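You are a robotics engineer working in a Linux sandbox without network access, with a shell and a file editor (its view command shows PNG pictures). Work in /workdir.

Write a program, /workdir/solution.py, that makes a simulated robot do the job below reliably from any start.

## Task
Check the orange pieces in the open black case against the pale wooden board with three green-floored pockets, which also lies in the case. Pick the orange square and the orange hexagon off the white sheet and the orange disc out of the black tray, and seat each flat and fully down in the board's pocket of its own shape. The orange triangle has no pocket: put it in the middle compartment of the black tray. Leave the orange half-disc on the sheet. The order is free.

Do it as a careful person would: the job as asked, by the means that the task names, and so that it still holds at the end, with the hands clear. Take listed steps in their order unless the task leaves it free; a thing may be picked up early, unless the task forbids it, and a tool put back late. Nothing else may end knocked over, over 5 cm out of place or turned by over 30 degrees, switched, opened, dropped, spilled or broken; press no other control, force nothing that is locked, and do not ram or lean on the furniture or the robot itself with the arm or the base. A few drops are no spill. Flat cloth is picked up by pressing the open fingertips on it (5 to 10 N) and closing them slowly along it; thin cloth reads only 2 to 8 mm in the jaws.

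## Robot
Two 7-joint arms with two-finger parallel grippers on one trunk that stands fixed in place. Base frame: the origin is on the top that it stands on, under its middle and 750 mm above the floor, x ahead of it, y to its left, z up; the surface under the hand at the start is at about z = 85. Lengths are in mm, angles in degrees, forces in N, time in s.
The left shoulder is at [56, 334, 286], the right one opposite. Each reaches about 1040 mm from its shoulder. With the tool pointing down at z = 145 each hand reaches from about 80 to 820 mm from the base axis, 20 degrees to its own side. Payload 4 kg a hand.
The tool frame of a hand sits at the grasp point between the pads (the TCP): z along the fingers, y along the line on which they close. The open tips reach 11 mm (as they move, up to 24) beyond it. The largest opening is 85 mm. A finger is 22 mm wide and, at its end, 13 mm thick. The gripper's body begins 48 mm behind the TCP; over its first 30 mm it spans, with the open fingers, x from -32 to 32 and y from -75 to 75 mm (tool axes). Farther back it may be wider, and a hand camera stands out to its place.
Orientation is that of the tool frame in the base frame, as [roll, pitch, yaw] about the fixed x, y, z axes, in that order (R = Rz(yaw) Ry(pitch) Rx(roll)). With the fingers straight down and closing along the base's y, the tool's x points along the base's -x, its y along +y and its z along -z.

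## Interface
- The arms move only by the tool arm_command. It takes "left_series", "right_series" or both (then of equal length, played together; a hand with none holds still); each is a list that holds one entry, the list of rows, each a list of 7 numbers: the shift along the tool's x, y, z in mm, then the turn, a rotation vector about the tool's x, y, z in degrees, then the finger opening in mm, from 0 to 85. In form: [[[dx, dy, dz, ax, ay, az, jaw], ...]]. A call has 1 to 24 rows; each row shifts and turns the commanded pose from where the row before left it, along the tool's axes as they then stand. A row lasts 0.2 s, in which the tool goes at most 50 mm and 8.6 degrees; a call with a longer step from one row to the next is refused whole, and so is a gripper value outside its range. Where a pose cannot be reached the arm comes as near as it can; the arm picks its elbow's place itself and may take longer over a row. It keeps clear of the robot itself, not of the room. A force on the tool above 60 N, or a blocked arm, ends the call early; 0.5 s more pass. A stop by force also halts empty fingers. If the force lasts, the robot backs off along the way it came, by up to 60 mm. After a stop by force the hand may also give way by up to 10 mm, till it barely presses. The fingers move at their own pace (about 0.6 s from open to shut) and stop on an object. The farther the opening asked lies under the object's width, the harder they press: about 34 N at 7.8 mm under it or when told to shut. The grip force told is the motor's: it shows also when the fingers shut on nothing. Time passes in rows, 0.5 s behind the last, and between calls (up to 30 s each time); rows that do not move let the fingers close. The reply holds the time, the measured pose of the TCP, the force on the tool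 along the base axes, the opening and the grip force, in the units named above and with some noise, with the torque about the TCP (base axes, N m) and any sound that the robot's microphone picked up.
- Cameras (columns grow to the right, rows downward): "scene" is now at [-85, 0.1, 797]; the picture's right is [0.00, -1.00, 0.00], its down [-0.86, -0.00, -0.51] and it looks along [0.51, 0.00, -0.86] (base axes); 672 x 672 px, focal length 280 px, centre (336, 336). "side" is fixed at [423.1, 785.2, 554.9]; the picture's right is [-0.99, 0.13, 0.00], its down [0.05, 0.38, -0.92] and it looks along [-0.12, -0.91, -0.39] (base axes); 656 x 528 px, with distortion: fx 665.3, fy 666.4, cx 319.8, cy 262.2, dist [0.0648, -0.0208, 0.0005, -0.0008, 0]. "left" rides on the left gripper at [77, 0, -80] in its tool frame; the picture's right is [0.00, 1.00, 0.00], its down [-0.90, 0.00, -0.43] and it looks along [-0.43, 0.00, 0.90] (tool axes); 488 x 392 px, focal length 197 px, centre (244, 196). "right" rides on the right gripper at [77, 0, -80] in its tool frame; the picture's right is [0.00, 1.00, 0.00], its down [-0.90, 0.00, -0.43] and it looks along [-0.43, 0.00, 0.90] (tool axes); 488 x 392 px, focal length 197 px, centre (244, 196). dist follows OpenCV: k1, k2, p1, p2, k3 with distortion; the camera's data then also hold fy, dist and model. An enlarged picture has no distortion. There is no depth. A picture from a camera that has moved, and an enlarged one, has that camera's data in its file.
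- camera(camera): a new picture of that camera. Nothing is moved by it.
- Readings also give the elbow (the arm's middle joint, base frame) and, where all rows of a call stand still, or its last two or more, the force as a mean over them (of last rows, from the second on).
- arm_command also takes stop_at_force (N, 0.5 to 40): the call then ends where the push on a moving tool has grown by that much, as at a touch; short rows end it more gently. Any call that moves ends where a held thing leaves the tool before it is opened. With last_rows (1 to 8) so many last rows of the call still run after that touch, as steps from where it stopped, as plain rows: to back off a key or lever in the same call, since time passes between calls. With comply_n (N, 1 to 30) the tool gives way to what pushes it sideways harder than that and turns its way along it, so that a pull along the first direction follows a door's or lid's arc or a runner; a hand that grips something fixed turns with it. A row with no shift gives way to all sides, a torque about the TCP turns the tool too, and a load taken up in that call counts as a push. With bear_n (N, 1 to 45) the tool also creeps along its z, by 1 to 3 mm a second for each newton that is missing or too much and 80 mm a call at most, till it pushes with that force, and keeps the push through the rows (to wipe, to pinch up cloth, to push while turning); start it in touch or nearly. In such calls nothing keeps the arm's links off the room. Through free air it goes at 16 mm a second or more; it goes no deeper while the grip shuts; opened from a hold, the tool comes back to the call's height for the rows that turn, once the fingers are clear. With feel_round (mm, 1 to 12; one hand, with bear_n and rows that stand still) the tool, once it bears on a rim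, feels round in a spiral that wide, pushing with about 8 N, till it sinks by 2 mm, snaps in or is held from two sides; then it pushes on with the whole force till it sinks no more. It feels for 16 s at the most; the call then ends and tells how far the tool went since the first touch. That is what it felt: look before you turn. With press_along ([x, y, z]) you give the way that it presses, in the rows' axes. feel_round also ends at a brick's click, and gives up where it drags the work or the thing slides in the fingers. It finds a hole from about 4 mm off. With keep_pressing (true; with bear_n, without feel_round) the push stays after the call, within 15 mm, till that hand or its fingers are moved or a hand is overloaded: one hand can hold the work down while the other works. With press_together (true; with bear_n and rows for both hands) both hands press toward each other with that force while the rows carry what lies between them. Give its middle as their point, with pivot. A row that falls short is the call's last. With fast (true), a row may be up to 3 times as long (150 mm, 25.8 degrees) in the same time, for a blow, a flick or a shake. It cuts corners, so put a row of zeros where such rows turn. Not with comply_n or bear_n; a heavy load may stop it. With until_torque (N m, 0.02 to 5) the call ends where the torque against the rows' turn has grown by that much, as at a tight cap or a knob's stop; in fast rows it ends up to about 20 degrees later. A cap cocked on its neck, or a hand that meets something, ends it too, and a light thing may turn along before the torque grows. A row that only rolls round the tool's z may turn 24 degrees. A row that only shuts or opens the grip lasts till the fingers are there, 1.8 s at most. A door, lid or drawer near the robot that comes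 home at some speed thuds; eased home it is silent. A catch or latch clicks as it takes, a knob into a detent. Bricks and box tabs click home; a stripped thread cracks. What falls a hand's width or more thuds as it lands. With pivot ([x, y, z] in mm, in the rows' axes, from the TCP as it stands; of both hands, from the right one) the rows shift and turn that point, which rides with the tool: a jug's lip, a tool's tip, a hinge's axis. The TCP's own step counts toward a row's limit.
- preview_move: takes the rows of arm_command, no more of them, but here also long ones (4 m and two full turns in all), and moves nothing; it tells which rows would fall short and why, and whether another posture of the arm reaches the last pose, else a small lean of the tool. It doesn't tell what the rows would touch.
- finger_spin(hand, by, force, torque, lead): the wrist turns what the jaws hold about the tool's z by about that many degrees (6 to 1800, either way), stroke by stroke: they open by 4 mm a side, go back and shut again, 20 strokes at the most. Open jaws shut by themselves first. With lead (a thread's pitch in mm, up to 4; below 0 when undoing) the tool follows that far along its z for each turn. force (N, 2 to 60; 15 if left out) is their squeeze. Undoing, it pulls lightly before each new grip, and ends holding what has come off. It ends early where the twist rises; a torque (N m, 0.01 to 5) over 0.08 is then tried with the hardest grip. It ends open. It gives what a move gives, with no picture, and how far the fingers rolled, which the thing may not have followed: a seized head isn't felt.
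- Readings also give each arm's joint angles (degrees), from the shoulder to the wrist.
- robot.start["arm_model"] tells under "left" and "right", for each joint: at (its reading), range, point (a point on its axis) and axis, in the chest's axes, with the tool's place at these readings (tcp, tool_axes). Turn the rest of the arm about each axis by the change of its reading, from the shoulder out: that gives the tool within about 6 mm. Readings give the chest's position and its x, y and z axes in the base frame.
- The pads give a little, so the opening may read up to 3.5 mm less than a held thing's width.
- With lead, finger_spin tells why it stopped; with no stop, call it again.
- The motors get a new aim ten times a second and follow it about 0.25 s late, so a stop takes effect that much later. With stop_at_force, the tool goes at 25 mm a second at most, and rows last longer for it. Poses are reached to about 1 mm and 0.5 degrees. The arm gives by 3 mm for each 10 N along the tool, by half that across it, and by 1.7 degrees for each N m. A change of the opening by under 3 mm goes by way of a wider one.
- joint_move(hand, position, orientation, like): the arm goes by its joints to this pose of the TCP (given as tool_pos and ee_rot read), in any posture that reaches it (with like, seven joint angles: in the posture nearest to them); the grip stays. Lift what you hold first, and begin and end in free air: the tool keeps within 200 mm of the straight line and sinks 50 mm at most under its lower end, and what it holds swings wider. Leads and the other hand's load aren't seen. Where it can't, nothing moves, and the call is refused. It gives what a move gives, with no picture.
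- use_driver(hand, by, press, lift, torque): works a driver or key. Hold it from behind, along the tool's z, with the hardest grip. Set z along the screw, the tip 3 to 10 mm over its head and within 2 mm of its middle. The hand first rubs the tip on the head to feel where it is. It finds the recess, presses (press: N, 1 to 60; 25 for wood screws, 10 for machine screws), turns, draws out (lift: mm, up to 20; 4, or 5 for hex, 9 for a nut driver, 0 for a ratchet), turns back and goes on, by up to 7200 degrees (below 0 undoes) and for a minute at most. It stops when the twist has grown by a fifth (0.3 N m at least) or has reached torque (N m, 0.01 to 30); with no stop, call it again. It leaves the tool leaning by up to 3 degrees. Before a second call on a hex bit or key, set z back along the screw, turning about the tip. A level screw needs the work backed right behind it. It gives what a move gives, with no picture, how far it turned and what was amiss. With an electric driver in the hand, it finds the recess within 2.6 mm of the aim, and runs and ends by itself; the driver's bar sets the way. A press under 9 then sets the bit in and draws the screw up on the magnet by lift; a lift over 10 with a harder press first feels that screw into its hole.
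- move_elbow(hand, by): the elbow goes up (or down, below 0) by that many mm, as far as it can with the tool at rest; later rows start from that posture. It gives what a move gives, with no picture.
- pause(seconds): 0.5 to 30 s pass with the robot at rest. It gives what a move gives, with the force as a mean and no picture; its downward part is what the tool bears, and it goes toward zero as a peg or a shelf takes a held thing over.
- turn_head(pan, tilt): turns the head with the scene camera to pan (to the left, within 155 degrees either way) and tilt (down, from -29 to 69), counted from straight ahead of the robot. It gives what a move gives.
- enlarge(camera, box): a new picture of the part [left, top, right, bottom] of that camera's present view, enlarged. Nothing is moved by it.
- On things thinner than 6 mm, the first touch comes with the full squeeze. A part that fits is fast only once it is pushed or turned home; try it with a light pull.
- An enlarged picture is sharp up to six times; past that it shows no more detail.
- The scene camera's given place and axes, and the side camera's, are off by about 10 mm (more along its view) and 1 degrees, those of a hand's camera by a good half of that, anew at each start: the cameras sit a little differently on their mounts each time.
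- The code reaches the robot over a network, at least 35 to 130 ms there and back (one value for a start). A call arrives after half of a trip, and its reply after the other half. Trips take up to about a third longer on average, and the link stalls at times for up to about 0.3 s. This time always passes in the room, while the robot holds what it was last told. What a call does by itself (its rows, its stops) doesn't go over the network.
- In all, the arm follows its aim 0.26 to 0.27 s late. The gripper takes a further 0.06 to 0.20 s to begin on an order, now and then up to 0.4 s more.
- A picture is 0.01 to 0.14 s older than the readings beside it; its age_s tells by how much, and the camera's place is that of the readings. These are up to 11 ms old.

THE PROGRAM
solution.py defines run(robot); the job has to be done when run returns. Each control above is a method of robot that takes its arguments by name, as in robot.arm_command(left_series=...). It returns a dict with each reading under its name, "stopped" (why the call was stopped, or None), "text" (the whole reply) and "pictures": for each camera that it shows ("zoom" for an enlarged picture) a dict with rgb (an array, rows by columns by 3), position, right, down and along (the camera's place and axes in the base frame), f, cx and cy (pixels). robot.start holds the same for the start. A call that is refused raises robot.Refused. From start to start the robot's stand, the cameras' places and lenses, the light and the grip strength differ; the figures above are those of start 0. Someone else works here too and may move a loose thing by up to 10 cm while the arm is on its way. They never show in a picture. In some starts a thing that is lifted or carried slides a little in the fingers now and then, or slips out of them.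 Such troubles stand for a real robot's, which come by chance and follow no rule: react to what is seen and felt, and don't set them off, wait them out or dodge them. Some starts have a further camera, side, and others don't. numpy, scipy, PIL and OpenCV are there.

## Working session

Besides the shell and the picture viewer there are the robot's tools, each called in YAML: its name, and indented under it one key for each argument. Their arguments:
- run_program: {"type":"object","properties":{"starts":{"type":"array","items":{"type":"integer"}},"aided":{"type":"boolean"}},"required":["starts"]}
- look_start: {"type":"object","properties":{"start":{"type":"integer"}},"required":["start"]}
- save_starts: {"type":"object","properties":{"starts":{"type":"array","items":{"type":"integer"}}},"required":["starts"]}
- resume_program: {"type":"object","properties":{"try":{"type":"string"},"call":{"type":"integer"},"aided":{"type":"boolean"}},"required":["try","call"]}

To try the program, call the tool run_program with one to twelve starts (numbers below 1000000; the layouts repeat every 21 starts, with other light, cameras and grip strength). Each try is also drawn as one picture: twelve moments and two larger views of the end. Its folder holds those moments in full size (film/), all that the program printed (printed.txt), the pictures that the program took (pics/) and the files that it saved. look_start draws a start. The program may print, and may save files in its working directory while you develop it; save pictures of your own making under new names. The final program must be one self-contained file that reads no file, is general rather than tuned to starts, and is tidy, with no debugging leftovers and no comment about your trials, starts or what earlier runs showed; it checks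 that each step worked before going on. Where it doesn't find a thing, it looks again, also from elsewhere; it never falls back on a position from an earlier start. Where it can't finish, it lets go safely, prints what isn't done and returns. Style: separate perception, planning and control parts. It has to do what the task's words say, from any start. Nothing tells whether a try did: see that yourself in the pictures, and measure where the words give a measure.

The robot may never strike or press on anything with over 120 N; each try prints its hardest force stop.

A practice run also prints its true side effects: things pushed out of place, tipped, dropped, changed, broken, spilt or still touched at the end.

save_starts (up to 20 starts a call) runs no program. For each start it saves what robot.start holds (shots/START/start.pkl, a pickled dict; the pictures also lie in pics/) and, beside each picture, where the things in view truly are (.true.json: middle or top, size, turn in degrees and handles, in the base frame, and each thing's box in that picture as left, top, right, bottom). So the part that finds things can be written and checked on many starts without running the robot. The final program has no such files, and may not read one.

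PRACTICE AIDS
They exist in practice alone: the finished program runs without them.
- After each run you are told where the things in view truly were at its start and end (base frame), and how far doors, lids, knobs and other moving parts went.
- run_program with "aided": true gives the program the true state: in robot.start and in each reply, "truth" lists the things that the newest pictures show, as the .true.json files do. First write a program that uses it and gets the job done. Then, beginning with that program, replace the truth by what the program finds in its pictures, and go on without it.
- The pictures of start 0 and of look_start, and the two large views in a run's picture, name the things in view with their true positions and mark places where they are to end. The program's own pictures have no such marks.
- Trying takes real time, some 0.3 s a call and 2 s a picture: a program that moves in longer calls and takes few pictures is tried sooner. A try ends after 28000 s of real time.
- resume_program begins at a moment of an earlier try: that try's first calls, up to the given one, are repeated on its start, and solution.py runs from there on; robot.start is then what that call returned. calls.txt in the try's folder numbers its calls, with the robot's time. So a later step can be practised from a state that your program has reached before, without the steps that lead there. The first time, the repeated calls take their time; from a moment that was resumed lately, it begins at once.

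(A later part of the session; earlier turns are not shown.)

```bash
cd /workdir; ls -R runs/002_start6; cat runs/002_start6/calls.txt; grep -v "^left_\|^right_\|^chest\|^head" runs/002_start6/printed.txt | cut -c1-1500
```

```text
runs/002_start6:
calls.txt
film
film.png
out.pkl
pics
printed.txt
solution.py

runs/002_start6/film:
00_0s.png
01_0s.png
02_0s.png
03_0s.png
04_0s.png
05_0s.png
06_5s.png
07_5s.png
08_5s.png
09_5s.png
10_9s.png
11_9s.png

runs/002_start6/pics:
000_left.json
000_left.png
000_right.json
000_right.png
000_scene.json
000_scene.png
000_side.json
000_side.png
001_scene.json
001_scene.png
002_zoom.json
002_zoom.png
003_zoom.json
003_zoom.png
004_zoom.json
004_zoom.png
005_zoom.json
005_zoom.png
006_zoom.json
006_zoom.png
007_zoom.json
007_zoom.png
008_zoom.json
008_zoom.png
1 0.1 s camera
2 0.1 s enlarge
3 0.2 s enlarge
4 0.3 s enlarge
5 0.3 s enlarge
6 0.4 s enlarge
7 0.4 s enlarge
8 0.5 s enlarge
9 0.6 s preview_move
10 5.2 s move_elbow
11 6.4 s arm_command
12 8.1 s move_elbow
13 9.2 s arm_command
dict_keys(['stopped', 'text', 'time', 'left_tool_pos', 'left_ee_rot', 'left_force', 'left_torque', 'left_finger_gap', 'left_gripper_force', 'left_joint angles', 'left_elbow', 'right_tool_pos', 'right_ee_rot', 'right_force', 'right_torque', 'right_finger_gap', 'right_gripper_force', 'right_joint angles', 'right_elbow', 'chest position', 'chest axes', 'head pan, tilt', 'truth', 'pictures', 'arm_model'])
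taken dict_keys(['stopped', 'text', 'taken', 'truth', 'pictures']) dict_keys(['scene'])
s1 {'position': array([498.9, 759.5, 458. ]), 'right': array([-0.9755,  0.22  ,  0.    ]), 'down': array([ 0.0637,  0.2824, -0.9572]), 'along': array([-0.2106, -0.9337, -0.2895]), 'f': 1906.1, 'cx': 655.2, 'cy': 780.3, 'age_s': 0.049, 'rgb': (527, 656, 3)}
s2 {'position': array([498.9, 759.5, 458. ]), 'right': array([-0.9755,  0.22  ,  0.    ]), 'down': array([ 0.0637,  0.2824, -0.9572]), 'along': array([-0.2106, -0.9337, -0.2895]), 'f': 1265.3, 'cx': 631.9, 'cy': 123.8, 'age_s': 0.042, 'rgb': (527, 656, 3)}
s3 {'position': array([498.9, 759.5, 458. ]), 'right': array([-0.9755,  0.22  ,  0.    ]), 'down': array([ 0.0637,  0.2824, -0.9572]), 'along': array([-0.2106, -0.9337, -0.2895]), 'f': 1902.6, 'cx': -30.4, 'cy': -52.8, 'age_s': 0.035, 'rgb': (527, 656, 3)}
c1 {'position': array([-86.4,  -6.9, 796. ]), 'right': array([-0.0932, -0.9956,  0.    ]), 'down': array([-0.8641,  0.0809, -0.4967]), 'along': array([ 0.4946, -0.0463, -0.8679]), 'f': 835.9, 'cx': 309.7, 'cy': 806.4, 'age_s': 0.034, 'rgb': (672, 672, 3)}
c2 {'position': array([-86.4,  -6.9, 796. ]), 'right': array([-0.0932, -0.9956,  0.    ]), 'down': array([-0.8641,  0.0809, -0.4967]), 'along': array([ 0.4946, -0.0463, -0.8679]), 'f': 1131.0, 'cx': 340.0, 'cy': 379.5, 'age_s': 0.027, 'rgb': (672, 672, 3)}
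3.95 times; it has an f, cx and cy of its own
{'position': array([256.6, 175.8, 450.3]), 'right': array([1.0e-04, 1.0e+00, 1.1e-03]), 'down': array([ 9.031e-01, -5.000e-04,  4.296e-01]), 'along': array([ 0.4296,  0.001 , -0.9031]), 'f': 394.5, 'cx': 488.0, 'cy': 392.0, 'age_s': 0.016, 'rgb': (392, 488, 3)}
{'position': array([256.6, 175.8, 450.3]), 'right': array([1.0e-04, 1.0e+00, 1.1e-03]), 'down': array([ 9.031e-01, -5.000e-04,  4.296e-01]), 'along': array([ 0.4296,  0.001 , -0.9031]), 'f': 773.2, 'cx': 906.5, 'cy': 572.3, 'age_s': 0.033, 'rgb': (392, 488, 3)}
{'stopped': None, 'text': 'left hand would fall short: row 3 (row 3: joint 6, 7 at its end (1 is at the shoulder); short by 1.0 mm and 16.0 degrees; another posture of the arm reaches the last pose)', 'left hand would fall short': 'row 3 (row 3: joint 6, 7 at its end (1 is at the shoulder); short by 1.0 mm and 16.0 degrees; another posture of the arm reaches the last pose)', 'truth': [{'name': 'triangle piece', 'centre': [510.0, 55.0, 91.0], 'size': [32.0, 37.0, 5.0], 'yaw': -90.0, 'tilt': 0, 'foot_top_z': [88.0, 93.0]}, {'name': 'sorting tray middle compartment', 'top': [618.0, 2.0, 88.0], 'size': [68.0, 88.0], 'yaw': -90.0}, {'name': 'square piece', 'centre': [431.0, 25.0, 91.0], 'size': [41.0, 41.0, 5.0], 'yaw': -123.0, 'tilt': 0, 'foot_top_z': [88.0, 93.0]}, {'name': 'shape board square pocket', 'top': [279.0, 90.0, 91.0], 'size': [45.0, 45.0], 'yaw': -90.0}, {'name': 'disc piece', 'centre': [621.0, 69.0, 92.0], 'size': [41.0, 41.0, 5.0], 'yaw': -90.0, 'tilt': 0, 'foot_top_z': [89.0, 94.0]}, {'name': 'shape board disc pocket', 'top': [279.0, 20.0, 91.0], 'size': [45.0, 45.0], 'yaw': -90.0}, {'name': 'hexagon piece', 'centre': [399.0, -60.0, 91.0], 'size': [44.0, 38.0, 5.0], 'yaw': -90.0, 'tilt': 0, 'foot_top_z':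 [88.0, 93.0]}, {'name': 'shape board hexagon pocket', 'top': [279.0, -50.0, 91.0], 'size': [45.0, 45.0], 'yaw': -90.0}, {'name': 'light dimmer', 'centre': [472.0, -173.0, 377.0], 'moves': 'turns', 'axis': [0.0, 0.23, 0.97], 'pivot': [472.0, -181.0, 342.0], 'now': 
time: 5.2
time: 6.4
left joints allow a turn about the tool's z of: [90.0, -330.0]
time: 8.1
time: 9.2
left joints allow a turn about the tool's z of: [90.0, -360.0]
```

View /workdir/runs/002_start6/film.png

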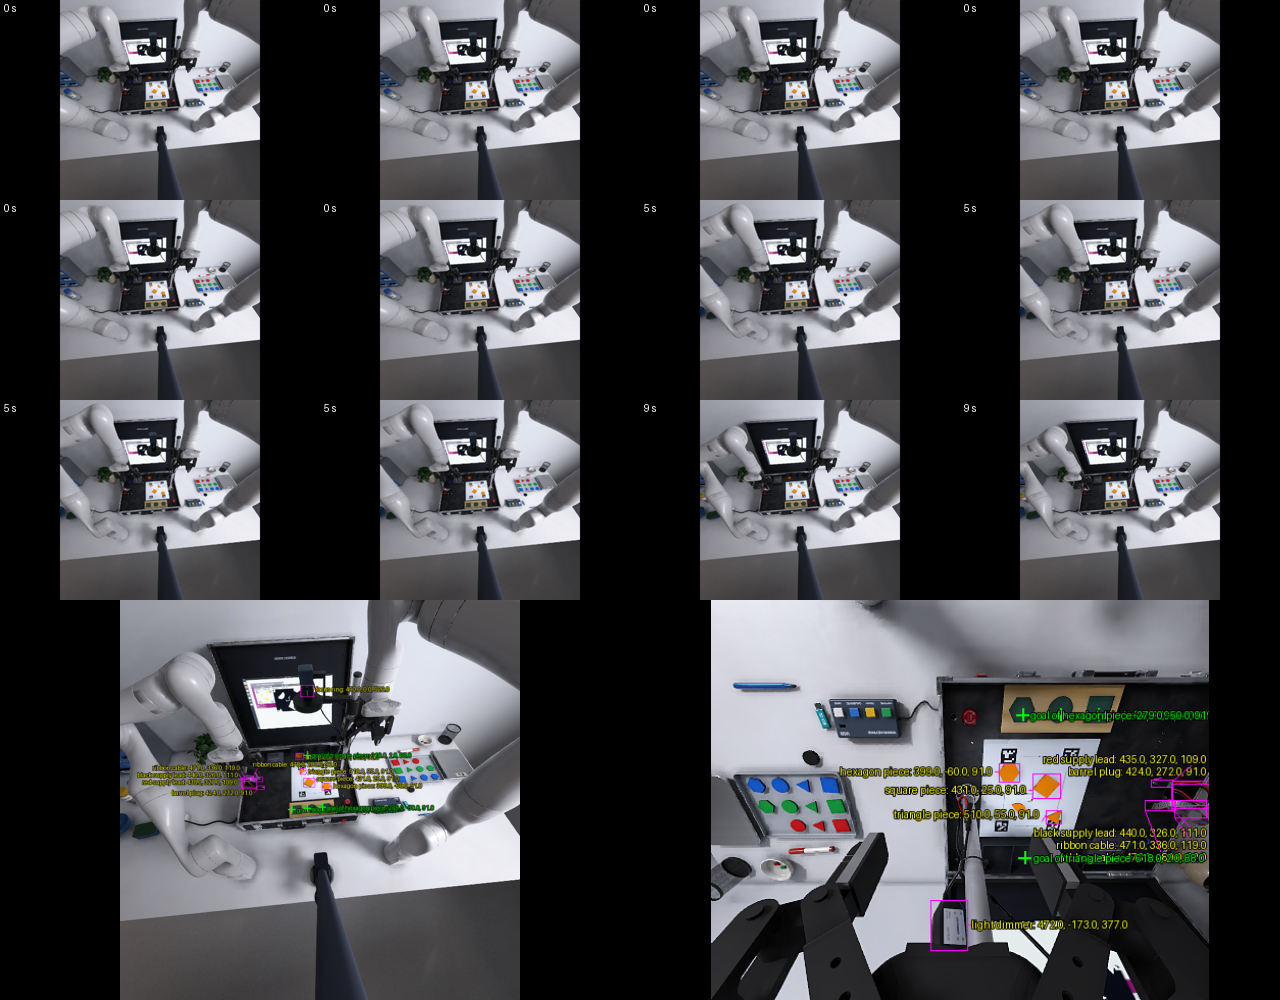

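```bash
cd /workdir; python3 -c "
from PIL import Image
W=Image.new('RGB',(672*3,672*2))
for i in range(6):
    W.paste(Image.open(f'runs/002_start6/pics/00{i+2}_zoom.png'),((i%3)*672,(i//3)*672))
W.save('m1.png')
"; grep -n "zoom\|times" runs/002_start6/printed.txt | cut -c1-300; cat runs/002_start6/pics/007_zoom.json
```

```text
8:3.95 times; it has an f, cx and cy of its own
{"position": [256.6, 175.8, 450.3], "right": [0.0001, 1.0, 0.0011], "down": [0.9031, -0.0005, 0.4296], "along": [0.4296, 0.001, -0.9031], "f": 394.5, "cx": 488.0, "cy": 392.0, "age_s": 0.016}
```

View /workdir/m1.png

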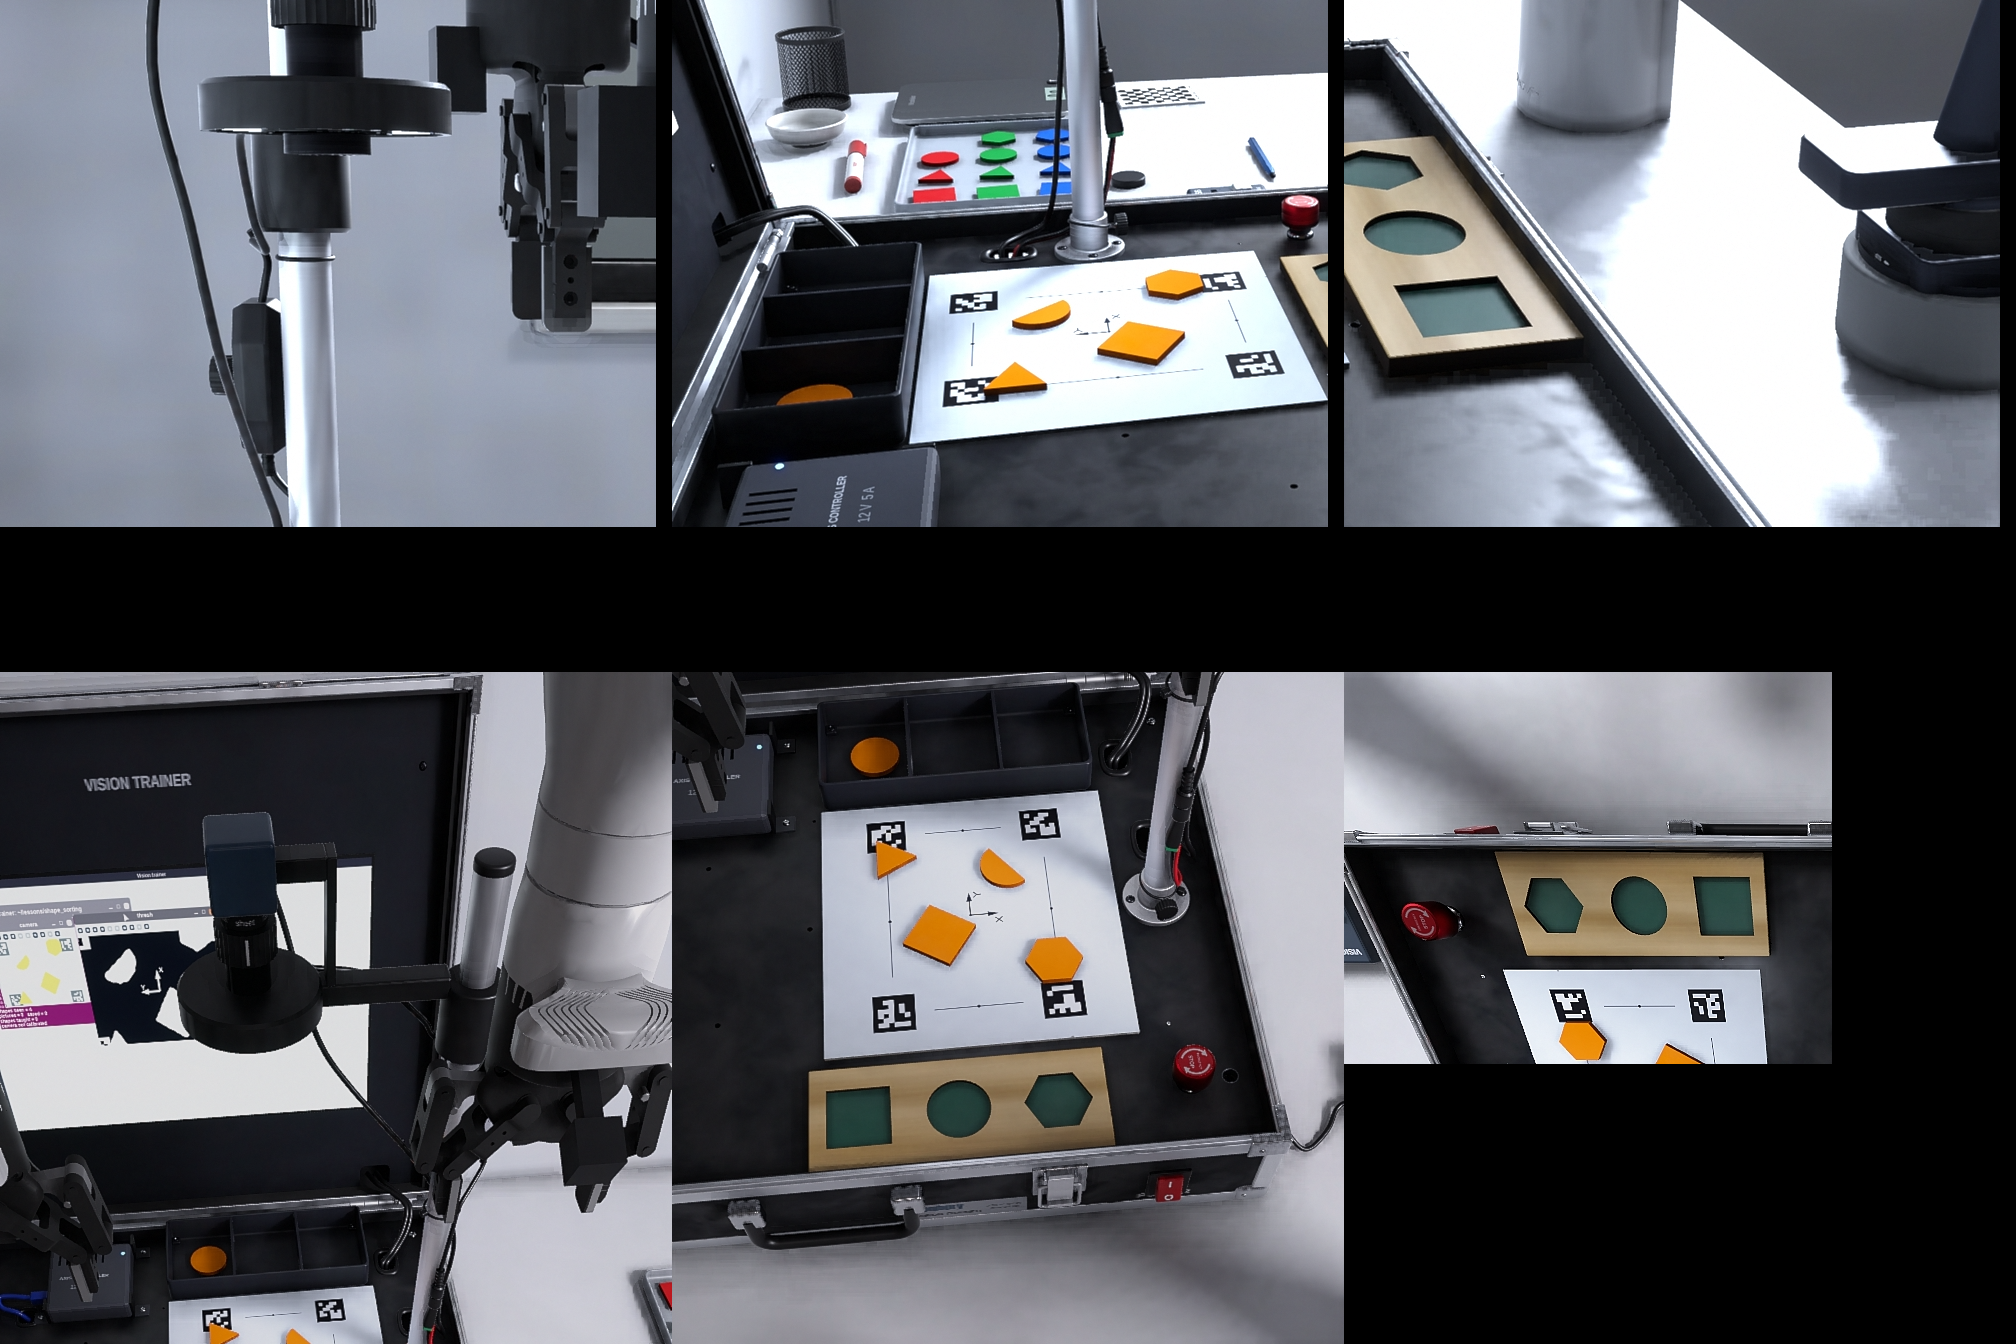

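```bash
cd /workdir; cat > geo.py <<'E'
import pickle,numpy as np
from scipy.optimize import least_squares
from scipy.spatial.transform import Rotation as Ro
o=pickle.load(open('runs/002_start6/out.pkl','rb'))
def Rm(p): return np.array([p['right'],p['down'],p['along']]).T
def proj(p,X,d):
    R=Ro.from_rotvec(d[3:]).as_matrix()@Rm(p); c=(np.array(X,float)-p['position']-d[:3])@R
    return np.array([p['cx']+p['f']*c[0]/c[2],p['cy']+p['f']*c[1]/c[2]])
def ray(p,uv,d):
    R=Ro.from_rotvec(d[3:]).as_matrix()@Rm(p)
    v=R@np.array([(uv[0]-p['cx'])/p['f'],(uv[1]-p['cy'])/p['f'],1]); return p['position']+d[:3],v/np.linalg.norm(v)
def cal(obs):
    f=lambda d: np.r_[np.concatenate([proj(o[n],X,d)-uv for n,X,uv in obs]),d[:3]/8,d[3:]/0.015]
    r=least_squares(f,np.zeros(6)); print(r.x,np.round(r.fun,1)); return r.x
ds=cal([('s2',[431,25,93],(1141-672,340)),('s2',[399,-60,93],(1175-672,282)),('s2',[510,55,93],(1016-672,378)),('s3',[279,20,94],(1414-1344,232)),('s3',[279,90,94],(1462-1344,306)),('s1',[450,0,526],(322,2))])
dc=cal([('c2',[431,25,93],(939-672,934-672)),('c2',[399,-60,93],(1054-672,958-672)),('c2',[510,55,93],(891-672,859-672)),('c2',[279,20,94],(959-672,1108-672)),('c2',[279,90,94],(858-672,1118-672)),('c2',[279,-50,94],(1058-672,1099-672)),('c2',[621,69,94],(875-672,755-672)),('c1',[450,0,526],(245,938-672))])
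def hit(n,uv,d,ax,val):
    p,v=ray(o[n],uv,d); return np.round(p+v*(val-p[ax])/v[ax],1)
for nm,uv in dict(ringL=(200,128),ringR=(451,134),ringTopL=(200,83),ringTopR=(451,88),lensbotL=(284,152),lensbotR=(370,154)).items(): print(nm,hit('s1',uv,ds,1,0))
for nm,uv in dict(clampbotL=(258,231),clampbotR=(351,232),postL=(280,300),postR=(333,300)).items(): print(nm,hit('s1',uv,ds,1,-150))
print('post base',hit('c2',(1156-672,900-672),dc,2,88),hit('s2',(1089-672,246),ds,2,88))
for nm,uv in dict(brTop=(400,966-672),brBot=(400,1002-672),posttop=(495,858-672),clampbot=(462,1060-672),camtop=(238,830-672),ring=(250,990-672)).items(): print(nm,hit('c1',uv,dc,0,450),hit('c1',uv,dc,0,440))
# cable
def tri(a,b):
    A=np.zeros((3,3));B=np.zeros(3)
    for p,v in (a,b):
        M=np.eye(3)-np.outer(v,v);A+=M;B+=M@p
    X=np.linalg.solve(A,B);return X,np.linalg.norm(np.cross(X-a[0],a[1]))
side=np.array([(154,0),(152,60),(160,130),(178,210),(205,300),(235,390),(262,470),(280,525)])
sc=np.array([(279,900),(290,940),(315,1030),(330,1065),(360,1105),(400,1140)])-[0,672]
def dens(P): return np.concatenate([np.linspace(P[i],P[i+1],20) for i in range(len(P)-1)])
for uv in sc:
    b=min((tri(ray(o['c1'],uv,dc),ray(o['s1'],s,ds)) for s in dens(side)),key=lambda t:t[1]); print('cable',np.round(b[0]),round(b[1],1))
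for nm,uv in dict(b1=(809,1072),b2=(1102,1047),rimL=(700,1190),sh1=(822,812),sh2=(1098,791),sh3=(1140,1033),sh4=(825,1059)).items(): print(nm,hit('c2',np.array(uv)-672,dc,2,94),hit('c2',np.array(uv)-672,dc,2,88),hit('c2',np.array(uv)-672,dc,2,107))
E
python3 geo.py
```

```text
[ 6.66596673 -6.54810835  3.41708901  0.00805451  0.01082346 -0.01428055] [ 1.3  0.5 -1.  -0.2 -0.4 -2.2 -0.   0.8  0.6  0.4 -0.6  0.2  0.8 -0.8
  0.4  0.5  0.7 -1. ]
[ 2.10853972e+00  1.41379123e+01  2.55256783e+00  1.27129221e-02
 -4.36024214e-03 -1.07187774e-04] [-0.7 -0.2 -0.9  0.7  3.9 -2.  -0.5  0.5  0.4 -0.6  0.   0.6 -2.2  1.1
 -0.3 -0.1  0.3  1.8  0.3  0.8 -0.3 -0. ]
ringL [495.5   0.  481.9]
ringR [403.6   0.  481.5]
ringTopL [494.6   0.  497.3]
ringTopR [403.3   0.  497.8]
lensbotL [465.7   0.  474. ]
lensbotR [434.1   0.  473.9]
clampbotL [ 470.6 -150.   442.8]
clampbotR [ 429.4 -150.   442.7]
postL [ 462.3 -150.   412.9]
postR [ 438.6 -150.   412.9]
post base [ 449.7 -146.9   88. ] [ 451.4 -149.4   88. ]
brTop [450.  -96.  503.4] [440. -94. 509.]
brBot [450.  -97.8 480.5] [440.  -95.9 486.5]
posttop [ 450.  -146.2  560.2] [ 440.  -143.3  564.7]
clampbot [ 450.  -145.2  436.4] [ 440.  -142.3  443.2]
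camtop [450.   -0.8 581.3] [440.   -0.6 585.4]
ring [450.   -0.8 494.7] [440.   -0.7 500.4]
cable [510. -25. 517.] 0.0
cable [510. -31. 492.] 0.1
cable [500. -47. 434.] 0.3
cable [494. -57. 410.] 0.2
cable [486. -80. 380.] 0.1
cable [ 478. -112.  351.] 0.3
b1 [318.8 124.2  94. ] [322.3 125.2  88. ] [311.4 122.1 107. ]
b2 [318.2 -86.3  94. ] [321.7 -87.1  88. ] [310.8 -84.6 107. ]
rimL [234.9 197.9  94. ] [237.6 199.5  88. ] [229.  194.4 107. ]
sh1 [562.9 112.6  94. ] [568.4 113.5  88. ] [551.  110.7 107. ]
sh2 [ 561.8 -115.6   94. ] [ 567.3 -116.6   88. ] [ 549.9 -113.3  107. ]
sh3 [ 327.1 -115.2   94. ] [ 330.6 -116.3   88. ] [ 319.5 -113.   107. ]
sh4 [328.4 112.7  94. ] [331.9 113.6  88. ] [320.8 110.8 107. ]
```

```bash
mkdir -p /workdir/dev; cd /workdir; cat > dev/lib.py <<'E'
import pickle, numpy as np
from scipy.spatial.transform import Rotation as Ro
np.set_printoptions(precision=2,suppress=True,linewidth=160)
def tool_R(head,lean=0.0):
    """head: direction of tool x (camera side), deg; lean>0: wrist leans to the camera side."""
    h=np.radians(head); x=np.array([np.cos(h),np.sin(h),0]); z=np.array([0,0,-1.]); y=np.cross(z,x)
    return np.array([x,y,z]).T@Ro.from_euler('y',-lean,degrees=True).as_matrix()
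class Dev:
    def __init__(s,robot):
        s.r=robot; s.last=robot.start; s.log=[]; s.pics=[]; s.jaw={'left':85.,'right':85.}
    def rec(s,tag,r,**k):
        s.last=r; s.log.append(dict(tag=tag,**k,**{a:b for a,b in r.items() if a not in('pictures','text','arm_model')}))
        print(tag,'t',r['time'],r['left_tool_pos'],r['left_ee_rot'],'F',r['left_force'],'gap',r['left_finger_gap'],r['left_gripper_force'],'q',r['left_joint angles'],'el',r['left_elbow'],r['stopped'] or '')
        extra=[l for l in r['text'].split('\n') if not l.startswith(('left_','right_','time','chest','head','left joints','right joints'))]
        if extra: print('   >>',extra)
        return r
    def pose(s,h='left'):
        return np.array(s.last[h+'_tool_pos']),Ro.from_euler('xyz',s.last[h+'_ee_rot'],degrees=True).as_matrix()
    def go(s,p=None,R=None,jaw=None,h='left',step=30,turn=7,tag='go',hold=0,**kw):
        p0,R0=s.pose(h); p=p0 if p is None else np.array(p,float); R=R0 if R is None else R
        if jaw is not None: s.jaw[h]=jaw
        rv=Ro.from_matrix(R0.T@R).as_rotvec(degrees=True)
        n=int(max(1,np.ceil(np.linalg.norm(p-p0)/step),np.ceil(np.linalg.norm(rv)/turn)))
        rows=[]
        for i in range(n):
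            Ri=R0@Ro.from_rotvec(rv*i/n,degrees=True).as_matrix()
            rows.append([*map(float,Ri.T@(p-p0)/n),*map(float,rv/n),float(s.jaw[h])])
        rows+=[[0,0,0,0,0,0,float(s.jaw[h])]]*hold
        for i in range(0,len(rows),24):
            r=s.rec(tag,s.r.arm_command(**{h+'_series':[rows[i:i+24]]},**kw),want=(p,R),rows=rows[i:i+24],hand=h)
            if r['stopped']: break
        return r
    def elbow(s,by): return s.rec('elbow',s.r.move_elbow(hand='left',by=by),by=by)
    def cam(s,c='left',tag=''):
        r=s.r.camera(camera=c); p=r['pictures'][c]; s.pics.append(dict(p,tag=tag,cam=c,state=s.log[-1] if s.log else None,truth=r.get('truth'))); return p
    def zoom(s,box,c='left',tag=''):
        r=s.r.enlarge(camera=c,box=[int(round(b)) for b in box]); p=r['pictures']['zoom']; s.pics.append(dict(p,tag=tag,cam=c,box=box,state=s.log[-1] if s.log else None,truth=r.get('truth'))); return p
    def zoom_at(s,X,rad,c='left',tag=''):
        if c=='left':
            p,R=s.pose(); C=p+R@[77,0,-80]; A=R@np.array([[0,1,0],[-.902,0,-.431],[-.431,0,.902]]).T; f,cx,cy,W,H=197.3,244,196,488,392
        else:
            q=s.r.start['pictures'][c]; C=q['position']; A=np.array([q['right'],q['down'],q['along']]).T; f,cx,cy=q['f'],q['cx'],q['cy']; H,W=q['rgb'].shape[:2]
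        d=(np.array(X)-C)@A; u,v=cx+f*d[0]/d[2],cy+f*d[1]/d[2]; r=f*rad/d[2]
        return s.zoom([max(0,u-r*W/H),max(0,v-r),min(W,u+r*W/H),min(H,v+r)],c,tag)
    def truth(s,name):
        for t in s.last['truth']:
            if t['name'].startswith(name): return t
    def save(s): pickle.dump(dict(log=s.log,pics=s.pics,start={a:b for a,b in s.r.start.items()}),open('out.pkl','wb'))
E
cat > dev/e1.py <<'E'
def run(robot):
    d=Dev(robot)
    p,R=d.pose('right'); d.go([p[0],-350,max(p[2],380)],h='right')
    print(d.last['right_tool_pos'],d.last['right_elbow'])
    d.go([330,200,220],tool_R(180))
    B=[279,20,94]
    for pos,hd,ln in [([330,120,220],180,0),([310,40,200],180,0),([300,20,160],180,0),([280,60,160],135,0),([270,60,160],90,0),([280,60,160],135,15),([310,40,170],180,-10),([300,0,160],225,0),([290,20,160],270,0),([290,20,160],270,-20),([290,80,200],315,-20),([330,160,200],225,0),([330,160,200],180,0)]:
        d.go(pos,tool_R(hd,ln)); d.cam(); d.zoom_at(B,100)
    d.go([400,220,160],tool_R(180))
    for i in range(3): d.elbow(-70)
    for pos in [[450,220,160],[500,220,160],[550,220,160],[600,220,160],[600,150,160],[600,220,160],[400,220,160],[300,220,160],[280,120,160],[280,220,160],[400,220,160]]:
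        d.go(pos,tool_R(180))
    for hd in [150,120,90,120,180,210,240,270,300,330,270,180]:
        d.go([400,220,160],tool_R(hd))
    d.go(hold=10); d.go(hold=10)
    for ln in [20,0,-20,0]: d.go([400,220,160],tool_R(180,ln))
    for ln in [0,20,0,-20,0]: d.go([400,220,160],tool_R(90,ln))
    d.save()
E
cat dev/lib.py dev/e1.py > solution.py
```

```text
(no output)
```

run_program:
  starts: [0]

```text
start 0: the program ran to its end; ended at 95 s after 79 calls; force stops 0; side effects: none; picture: runs/003_start0/film.png
truly, at the start (base frame, mm): triangle piece middle [510.0, 55.0, 91.0], turned -90.0 degrees; sorting tray middle compartment top [618.0, 2.0, 88.0], turned -90.0 degrees; square piece middle [431.0, 25.0, 91.0], turned -123.0 degrees; shape board square pocket top [279.0, 90.0, 91.0], turned -90.0 degrees; disc piece middle [621.0, 69.0, 92.0], turned -90.0 degrees; shape board disc pocket top [279.0, 20.0, 91.0], turned -90.0 degrees; hexagon piece middle [399.0, -60.0, 91.0], turned -90.0 degrees; shape board hexagon pocket top [279.0, -50.0, 91.0], turned -90.0 degrees; light dimmer middle [472.0, -173.0, 377.0], turned to 0.0 degrees (shut 0.0, open 50.0); dimmer knob middle [489.0, -177.0, 377.0], turned to 180.0 degrees (shut 0.0, open 270.0); focus ring middle [450.0, 0.0, 526.0], turned to 0.0 degrees (shut -60.0, open 60.0); black supply lead middle [440.0, 326.0, 111.0]; red supply lead middle [435.0, 327.0, 109.0]; barrel plug middle [424.0, 272.0, 91.0], turned -93.0 degrees; ribbon cable middle [471.0, 336.0, 119.0], turned to 0.0 degrees (shut -70.0, open 70.0); ribbon cable middle [478.0, 280.0, 92.0], turned to 0.0 degrees (shut -70.0, open 70.0)
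truly, at the end (base frame, mm): triangle piece middle [510.0, 55.0, 91.0], turned -90.0 degrees; sorting tray middle compartment top [618.0, 2.0, 88.0], turned -90.0 degrees; square piece middle [431.0, 25.0, 91.0], turned -123.0 degrees; shape board square pocket top [279.0, 90.0, 91.0], turned -90.0 degrees; disc piece middle [621.0, 69.0, 92.0], turned -90.0 degrees; shape board disc pocket top [279.0, 20.0, 91.0], turned -90.0 degrees; hexagon piece middle [399.0, -60.0, 91.0], turned -90.0 degrees; shape board hexagon pocket top [279.0, -50.0, 91.0], turned -90.0 degrees; barrel plug middle [424.0, 272.0, 91.0], turned -93.0 degrees; ribbon cable middle [478.0, 280.0, 92.0], turned to 0.0 degrees (shut -70.0, open 70.0); black supply lead middle [440.0, 326.0, 111.0]; red supply lead middle [435.0, 327.0, 109.0]; ribbon cable middle [471.0, 336.0, 119.0], turned to 0.0 degrees (shut -70.0, open 70.0); ribbon cable middle [486.0, 326.0, 107.0], turned to -0.0 degrees (shut -70.0, open 70.0); left latch lever middle [221.0, 275.0, 72.0], turned to -0.0 degrees (shut 0.0, open 110.0); left latch loop middle [221.0, 275.0, 59.0], turned to 0.0 degrees (shut 0.0, open 170.0)
truly, parts that move: light dimmer turns from 0 (shut) to 50 (open) degrees: 0 at the start, 0 to 0 on the way, 0 at the end; dimmer knob turns from 0 (shut) to 270 (open) degrees: 180 at the start, 180 to 180 on the way, 180 at the end; focus ring turns from -60 (shut) to 60 (open) degrees: 0 at the start, 0 to 0 on the way, 0 at the end; ribbon cable turns from -70 (shut) to 70 (open) degrees: 0 at the start, 0 to 0 on the way, 0 at the end; ribbon cable turns from -70 (shut) to 70 (open) degrees: 0 at the start, 0 to 0 on the way, 0 at the end; ribbon cable turns from -70 (shut) to 70 (open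) degrees: -0 at the start, -0 to -0 on the way, -0 at the end; left latch lever turns from 0 (shut) to 110 (open) degrees: -0 at the start, -0 to -0 on the way, -0 at the end; left latch loop turns from 0 (shut) to 170 (open) degrees: 0 at the start, 0 to 0 on the way, 0 at the end
79.8, 535.7, 460.5] 
   >> ['hardest press of base, trunk or arm so far: 64 N', 'stops so far: 1']
go t 82.2 [400.3, 220.2, 159.9] [-179.6, -0.3, -179.6] F [-0.6, -0.2, 0.4] gap 85.2 0.1 q [-30.6, 66.2, -101.8, 114.0, 63.3, 90.0, 93.7] el [379.8, 535.7, 460.5] 
   >> ['hardest press of base, trunk or arm so far: 64 N', 'stops so far: 1']
go t 83.4 [399.9, 218.5, 160.4] [179.9, 20.1, 179.5] F [0.0, -0.6, -0.5] gap 85.2 0.1 q [-30.2, 58.5, -102.9, 131.8, 78.0, 82.7, 75.2] el [362.0, 518.4, 513.5] 
   >> ['hardest press of base, trunk or arm so far: 64 N', 'stops so far: 1']
go t 84.6 [399.8, 220.9, 159.5] [-179.7, -0.2, -179.7] F [-0.5, 0.6, -0.3] gap 85.2 0.0 q [-30.8, 65.7, -101.3, 114.1, 63.1, 89.5, 94.0] el [381.4, 535.4, 466.3] 
   >> ['hardest press of base, trunk or arm so far: 64 N', 'stops so far: 1']
go t 85.8 [400.4, 220.1, 160.6] [179.6, -19.8, 179.9] F [-0.3, 0.4, -0.7] gap 85.2 0.1 q [-26.1, 72.2, -97.0, 96.6, 52.5, 100.6, 105.3] el [412.2, 519.6, 420.1] 
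   >> ['hardest press of base, trunk or arm so far: 64 N', 'stops so far: 1']
go t 87.1 [399.2, 219.9, 160.1] [179.9, 0.2, -179.9] F [0.4, 0.0, -0.7] gap 85.2 0.0 q [-30.6, 64.7, -100.7, 114.3, 62.9, 88.7, 94.0] el [378.6, 532.0, 471.0] 
   >> ['hardest press of base, trunk or arm so far: 64 N', 'stops so far: 1']
go t 90.3 [401.4, 220.7, 159.7] [-179.6, 0.2, 90.1] F [1.4, -0.6, -0.7] gap 85.2 0.1 q [-25.2, 79.4, -114.6, 113.7, 69.1, 107.3, 175.7] el [426.9, 518.4, 371.0] 
   >> ['hardest press of base, trunk or arm so far: 64 N', 'stops so far: 1']
go t 91.5 [398.5, 219.6, 160.3] [179.8, 20.0, 89.9] F [-0.7, -0.5, -0.8] gap 85.2 0.1 q [-26.9, 100.1, -139.2, 119.6, 74.0, 117.4, 175.4] el [423.8, 532.9, 216.7] 
   >> ['hardest press of base, trunk or arm so far: 64 N', 'stops so far: 1']
go t 92.7 [400.7, 221.1, 159.3] [179.9, -0.1, 90.0] F [0.2, -0.5, -0.3] gap 85.2 0.1 q [-22.2, 84.0, -119.8, 114.3, 71.0, 114.2, 172.3] el [443.3, 502.4, 336.2] 
   >> ['hardest press of base, trunk or arm so far: 64 N', 'stops so far: 1']
go t 94.0 [399.8, 219.6, 159.8] [-179.9, -20.0, 90.0] F [0.5, -0.3, 1.1] gap 85.2 0.1 q [-12.1, 70.4, -98.9, 107.4, 65.9, 112.0, 172.1] el [443.0, 426.2, 434.6] 
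   >> ['hardest press of base, trunk or arm so far: 64 N', 'stops so far: 1']
go t 95.2 [400.4, 219.0, 160.8] [179.9, -0.1, 89.9] F [-0.6, -0.7, 0.2] gap 85.2 0.0 q [-25.0, 78.7, -114.3, 114.1, 69.1, 106.9, 175.4] el [423.2, 515.2, 375.6] 
   >> ['hardest press of base, trunk or arm so far: 64 N', 'stops so far: 1']
```

```bash
cd /workdir; grep -v "hardest press.*64 N', 'stops so far: 1'" runs/003_start0/printed.txt | sed 's/gap 85.. 0.. //' | cut -c1-330
```

```text
go t 3.2 [395.6, 234.9, 339.7] [180.0, 0.0, -180.0] F [0.0, -0.4, 0.2] q [-42.9, 34.0, -97.4, 93.3, 33.7, 91.4, 125.0] el [219.4, 496.0, 641.0] 
[347.6, -350.7, 392.7] [36.2, -381.6, 699.3]
go t 4.8 [328.7, 200.6, 220.9] [179.8, 0.1, -180.0] F [-0.5, -0.2, 0.9] q [-37.7, 33.6, -92.4, 117.2, 36.4, 69.0, 110.0] el [232.9, 477.9, 640.4] 
go t 6.1 [331.2, 119.0, 219.5] [179.9, -0.1, 180.0] F [-0.2, 0.1, 0.4] q [-17.1, 33.9, -82.0, 110.2, 36.3, 69.0, 101.9] el [276.7, 408.4, 637.9] 
go t 7.6 [310.0, 40.6, 200.8] [180.0, -0.2, 180.0] F [-0.1, -0.5, 0.5] q [1.7, 36.7, -73.4, 105.8, 38.1, 67.5, 91.9] el [307.4, 335.3, 625.6] 
go t 8.8 [299.5, 19.0, 160.7] [-179.9, 0.3, -180.0] F [0.6, 0.5, 0.2] q [8.9, 39.8, -68.0, 108.1, 42.5, 62.1, 85.7] el [323.1, 300.0, 616.2] 
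go t 11.1 [280.9, 59.7, 159.8] [-179.7, 0.1, 135.1] F [0.0, 0.1, 0.6] q [-0.5, 45.0, -82.3, 115.6, 49.6, 66.7, 121.6] el [355.3, 343.6, 586.2] 
go t 13.4 [269.0, 60.3, 159.0] [-179.8, 0.1, 89.8] F [0.4, 0.2, -1.1] q [0.3, 53.7, -91.8, 116.8, 56.0, 75.7, 156.8] el [395.6, 340.9, 543.2] 
go t 15.6 [280.3, 60.2, 159.6] [179.7, 15.1, 135.0] F [0.9, 0.5, 0.2] q [-6.4, 37.8, -86.4, 129.5, 63.5, 52.5, 106.9] el [309.0, 369.2, 623.4] 
go t 18.4 [302.8, 43.3, 171.3] [179.7, -9.6, 178.9] F [-0.5, 0.7, 0.8] q [0.7, 46.0, -74.3, 103.6, 37.5, 70.3, 94.8] el [358.8, 338.0, 581.8] stopped in row 8 (left hand): the arm was blocked (forearm on something outside); the commanded pose is now the measured one
go t 20.8 [300.2, -0.6, 159.9] [179.8, -0.1, -134.8] F [-0.1, -1.1, 0.2] q [16.6, 35.7, -56.3, 105.0, 34.4, 58.5, 47.8] el [295.0, 266.6, 629.9] 
go t 23.1 [290.3, 20.4, 159.2] [179.9, 0.1, -90.0] F [-0.2, 0.1, 0.0] q [21.2, 28.2, -44.6, 109.5, 24.8, 52.4, 12.1] el [243.2, 266.3, 658.4] 
go t 24.6 [289.7, 19.9, 160.3] [-179.6, -20.3, -90.4] F [0.2, 0.0, 0.0] q [-2.6, 25.0, -57.3, 124.7, 18.2, 26.1, 25.9] el [233.4, 346.3, 668.8] 
go t 26.8 [290.5, 80.1, 200.9] [180.0, -20.1, -45.0] F [-0.3, 0.1, 0.3] q [1.5, 2.7, -47.4, 131.4, 7.1, 26.9, -9.3] el [74.2, 340.1, 704.6] 
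go t 30.5 [329.8, 160.3, 199.9] [179.6, 0.2, -135.1] F [-0.2, 0.3, 0.1] q [-17.0, 19.9, -62.2, 116.3, 21.4, 56.4, 79.0] el [189.9, 380.6, 682.5] 
go t 32.8 [330.0, 159.9, 199.8] [-179.6, 0.1, -180.0] F [0.0, 0.2, 0.2] q [-24.0, 26.8, -75.5, 116.6, 30.2, 59.5, 113.9] el [221.4, 413.9, 665.6] 
go t 34.5 [399.7, 219.8, 159.8] [179.9, -0.1, -179.9] F [-0.4, 0.1, -0.2] q [-28.3, 35.4, -68.0, 114.1, 39.2, 58.2, 121.2] el [263.5, 452.7, 632.7] 
elbow t 35.9 [399.6, 220.2, 160.1] [179.8, 0.0, -179.9] F [0.3, -0.2, 0.0] q [-32.2, 48.2, -84.5, 114.1, 52.1, 70.5, 107.0] el [316.1, 507.1, 569.6] 
elbow t 37.3 [399.6, 219.8, 160.4] [179.8, 0.0, -179.9] F [0.3, 0.5, -0.3] q [-31.3, 60.7, -96.8, 114.1, 60.6, 84.2, 96.9] el [364.6, 529.7, 497.4] 
elbow t 38.7 [399.5, 219.6, 160.4] [179.8, 0.0, -179.9] F [-0.3, 0.2, -0.4] q [-28.4, 71.2, -106.7, 114.1, 65.9, 96.9, 89.9] el [402.2, 526.7, 425.4] 
go t 39.7 [450.1, 220.7, 159.5] [179.8, -0.2, -179.9] F [-0.5, -0.2, -0.2] q [-27.4, 73.0, -104.6, 105.4, 69.4, 99.1, 98.1] el [409.5, 523.2, 414.0] 
go t 40.7 [501.0, 219.7, 159.8] [-179.9, -0.1, 180.0] F [0.1, 0.3, 0.9] q [-26.2, 72.4, -100.6, 96.1, 71.1, 98.1, 107.0] el [412.7, 517.7, 419.2] 
go t 41.8 [549.1, 219.7, 160.5] [-179.8, -0.1, -179.9] F [0.0, -0.3, 0.0] q [-23.8, 72.9, -98.2, 86.4, 73.1, 98.7, 114.8] el [419.7, 502.9, 414.7] 
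go t 42.8 [599.8, 219.2, 159.8] [179.7, 0.0, 179.9] F [-0.5, 0.0, 0.1] q [-19.8, 73.8, -96.1, 74.9, 75.9, 100.1, 122.9] el [433.9, 480.1, 408.2] 
go t 44.0 [600.6, 149.6, 160.2] [-179.9, 0.2, -179.9] F [-0.3, 0.1, -0.7] q [-11.4, 73.5, -94.5, 70.6, 75.9, 99.3, 118.9] el [451.8, 419.9, 414.5] 
go t 45.5 [600.4, 221.3, 160.1] [-179.8, 0.2, -180.0] F [0.5, -0.8, 0.5] q [-20.4, 74.0, -96.5, 75.3, 76.0, 99.8, 122.9] el [433.8, 480.4, 410.8] 
go t 47.5 [399.6, 221.1, 161.2] [-180.0, 0.2, 179.9] F [0.2, -0.2, -0.2] q [-29.8, 68.1, -104.1, 114.3, 64.5, 93.0, 92.2] el [391.3, 533.0, 448.7] 
go t 49.1 [299.6, 218.7, 160.3] [179.9, -0.2, 179.9] F [0.0, -0.4, -0.4] q [-29.0, 62.9, -109.3, 128.9, 57.1, 86.8, 76.4] el [380.8, 523.9, 482.9] 
go t 50.5 [279.9, 120.1, 159.9] [179.6, -0.3, 179.9] F [0.3, -1.1, -0.5] q [-9.7, 58.6, -100.7, 122.5, 57.6, 81.8, 66.8] el [408.8, 403.4, 511.0] 
go t 52.0 [279.6, 220.7, 159.5] [-179.5, 0.1, 179.9] F [-0.5, 0.0, 0.1] q [-29.4, 61.7, -111.0, 132.3, 55.8, 84.6, 73.4] el [370.9, 522.5, 491.0] 
go t 53.6 [401.6, 221.2, 158.8] [179.9, 0.0, -179.7] F [-0.4, 0.4, -1.0] q [-29.5, 69.0, -104.2, 114.0, 65.1, 93.8, 91.8] el [392.3, 533.9, 440.1] 
go t 55.2 [399.7, 219.4, 161.4] [-179.8, 0.1, 150.0] F [0.1, 0.4, -0.5] q [-27.9, 73.1, -108.7, 114.0, 66.6, 99.1, 119.1] el [406.3, 533.0, 411.6] 
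go t 56.9 [400.1, 219.5, 159.3] [180.0, -0.2, 119.9] F [0.2, 0.3, 0.0] q [-27.0, 74.5, -109.7, 114.0, 67.3, 101.1, 148.1] el [413.3, 525.3, 403.4] 
go t 58.5 [399.2, 220.1, 159.7] [179.8, 0.1, 89.9] F [-0.6, 0.8, -0.3] q [-25.3, 78.9, -114.4, 114.6, 69.1, 106.7, 175.3] el [423.4, 517.8, 375.8] 
go t 60.1 [400.7, 220.6, 160.8] [179.8, -0.2, 120.2] F [0.4, -0.4, -0.7] q [-27.1, 74.3, -109.8, 114.0, 67.3, 101.1, 148.1] el [415.3, 526.3, 404.6] 
go t 62.5 [399.1, 219.0, 159.5] [179.9, -0.1, 179.9] F [-0.2, 0.6, 0.9] q [-30.1, 65.8, -101.4, 114.1, 63.3, 89.9, 93.7] el [382.8, 531.4, 464.6] 
go t 64.2 [400.2, 220.4, 159.8] [-179.9, -0.1, -150.1] F [0.1, -0.4, -0.1] q [-31.7, 60.6, -96.6, 114.1, 60.5, 83.7, 67.7] el [361.5, 531.6, 498.9] 
go t 65.8 [400.0, 220.3, 159.7] [179.8, 0.1, -120.0] F [0.9, -0.1, 0.0] q [-32.2, 55.5, -91.7, 113.9, 57.3, 78.1, 41.3] el [343.0, 521.9, 527.5] 
go t 67.4 [399.8, 220.0, 160.4] [179.9, -0.1, -89.7] F [-0.4, -0.2, 0.8] q [-32.6, 49.4, -85.7, 113.9, 52.8, 71.5, 16.3] el [322.5, 510.2, 561.8] 
go t 69.0 [399.9, 219.7, 159.5] [-180.0, -0.3, -60.1] F [-0.5, 0.9, -0.2] q [-32.1, 43.8, -79.7, 114.3, 48.4, 65.5, -8.4] el [293.8, 488.3, 590.9] 
go t 70.8 [400.1, 219.9, 160.6] [-179.9, -0.2, -29.9] F [0.5, -0.4, -0.1] q [-30.1, 37.9, -72.3, 114.2, 42.5, 60.2, -32.2] el [272.9, 466.9, 622.4] 
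go t 73.2 [400.2, 219.4, 159.5] [-180.0, 0.3, -90.4] F [0.2, -0.1, 0.5] q [-32.1, 49.7, -85.7, 113.9, 53.3, 71.9, 16.3] el [324.9, 508.7, 565.7] 
go t 76.5 [400.2, 220.0, 159.8] [-179.5, -0.3, -179.8] F [0.1, -0.4, -0.3] q [-30.7, 66.3, -101.9, 114.0, 63.3, 90.0, 93.9] el [379.8, 535.7, 460.5] 
go t 79.3 [400.3, 220.2, 159.9] [-179.6, -0.3, -179.6] F [-0.2, 0.2, -0.7] q [-30.6, 66.2, -101.8, 114.0, 63.3, 90.0, 93.7] el [379.8, 535.7, 460.5] 
go t 82.2 [400.3, 220.2, 159.9] [-179.6, -0.3, -179.6] F [-0.6, -0.2, 0.4] q [-30.6, 66.2, -101.8, 114.0, 63.3, 90.0, 93.7] el [379.8, 535.7, 460.5] 
go t 83.4 [399.9, 218.5, 160.4] [179.9, 20.1, 179.5] F [0.0, -0.6, -0.5] q [-30.2, 58.5, -102.9, 131.8, 78.0, 82.7, 75.2] el [362.0, 518.4, 513.5] 
go t 84.6 [399.8, 220.9, 159.5] [-179.7, -0.2, -179.7] F [-0.5, 0.6, -0.3] q [-30.8, 65.7, -101.3, 114.1, 63.1, 89.5, 94.0] el [381.4, 535.4, 466.3] 
go t 85.8 [400.4, 220.1, 160.6] [179.6, -19.8, 179.9] F [-0.3, 0.4, -0.7] q [-26.1, 72.2, -97.0, 96.6, 52.5, 100.6, 105.3] el [412.2, 519.6, 420.1] 
go t 87.1 [399.2, 219.9, 160.1] [179.9, 0.2, -179.9] F [0.4, 0.0, -0.7] q [-30.6, 64.7, -100.7, 114.3, 62.9, 88.7, 94.0] el [378.6, 532.0, 471.0] 
go t 90.3 [401.4, 220.7, 159.7] [-179.6, 0.2, 90.1] F [1.4, -0.6, -0.7] q [-25.2, 79.4, -114.6, 113.7, 69.1, 107.3, 175.7] el [426.9, 518.4, 371.0] 
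go t 91.5 [398.5, 219.6, 160.3] [179.8, 20.0, 89.9] F [-0.7, -0.5, -0.8] q [-26.9, 100.1, -139.2, 119.6, 74.0, 117.4, 175.4] el [423.8, 532.9, 216.7] 
go t 92.7 [400.7, 221.1, 159.3] [179.9, -0.1, 90.0] F [0.2, -0.5, -0.3] q [-22.2, 84.0, -119.8, 114.3, 71.0, 114.2, 172.3] el [443.3, 502.4, 336.2] 
go t 94.0 [399.8, 219.6, 159.8] [-179.9, -20.0, 90.0] F [0.5, -0.3, 1.1] q [-12.1, 70.4, -98.9, 107.4, 65.9, 112.0, 172.1] el [443.0, 426.2, 434.6] 
go t 95.2 [400.4, 219.0, 160.8] [179.9, -0.1, 89.9] F [-0.6, -0.7, 0.2] q [-25.0, 78.7, -114.3, 114.1, 69.1, 106.9, 175.4] el [423.2, 515.2, 375.6] 
```

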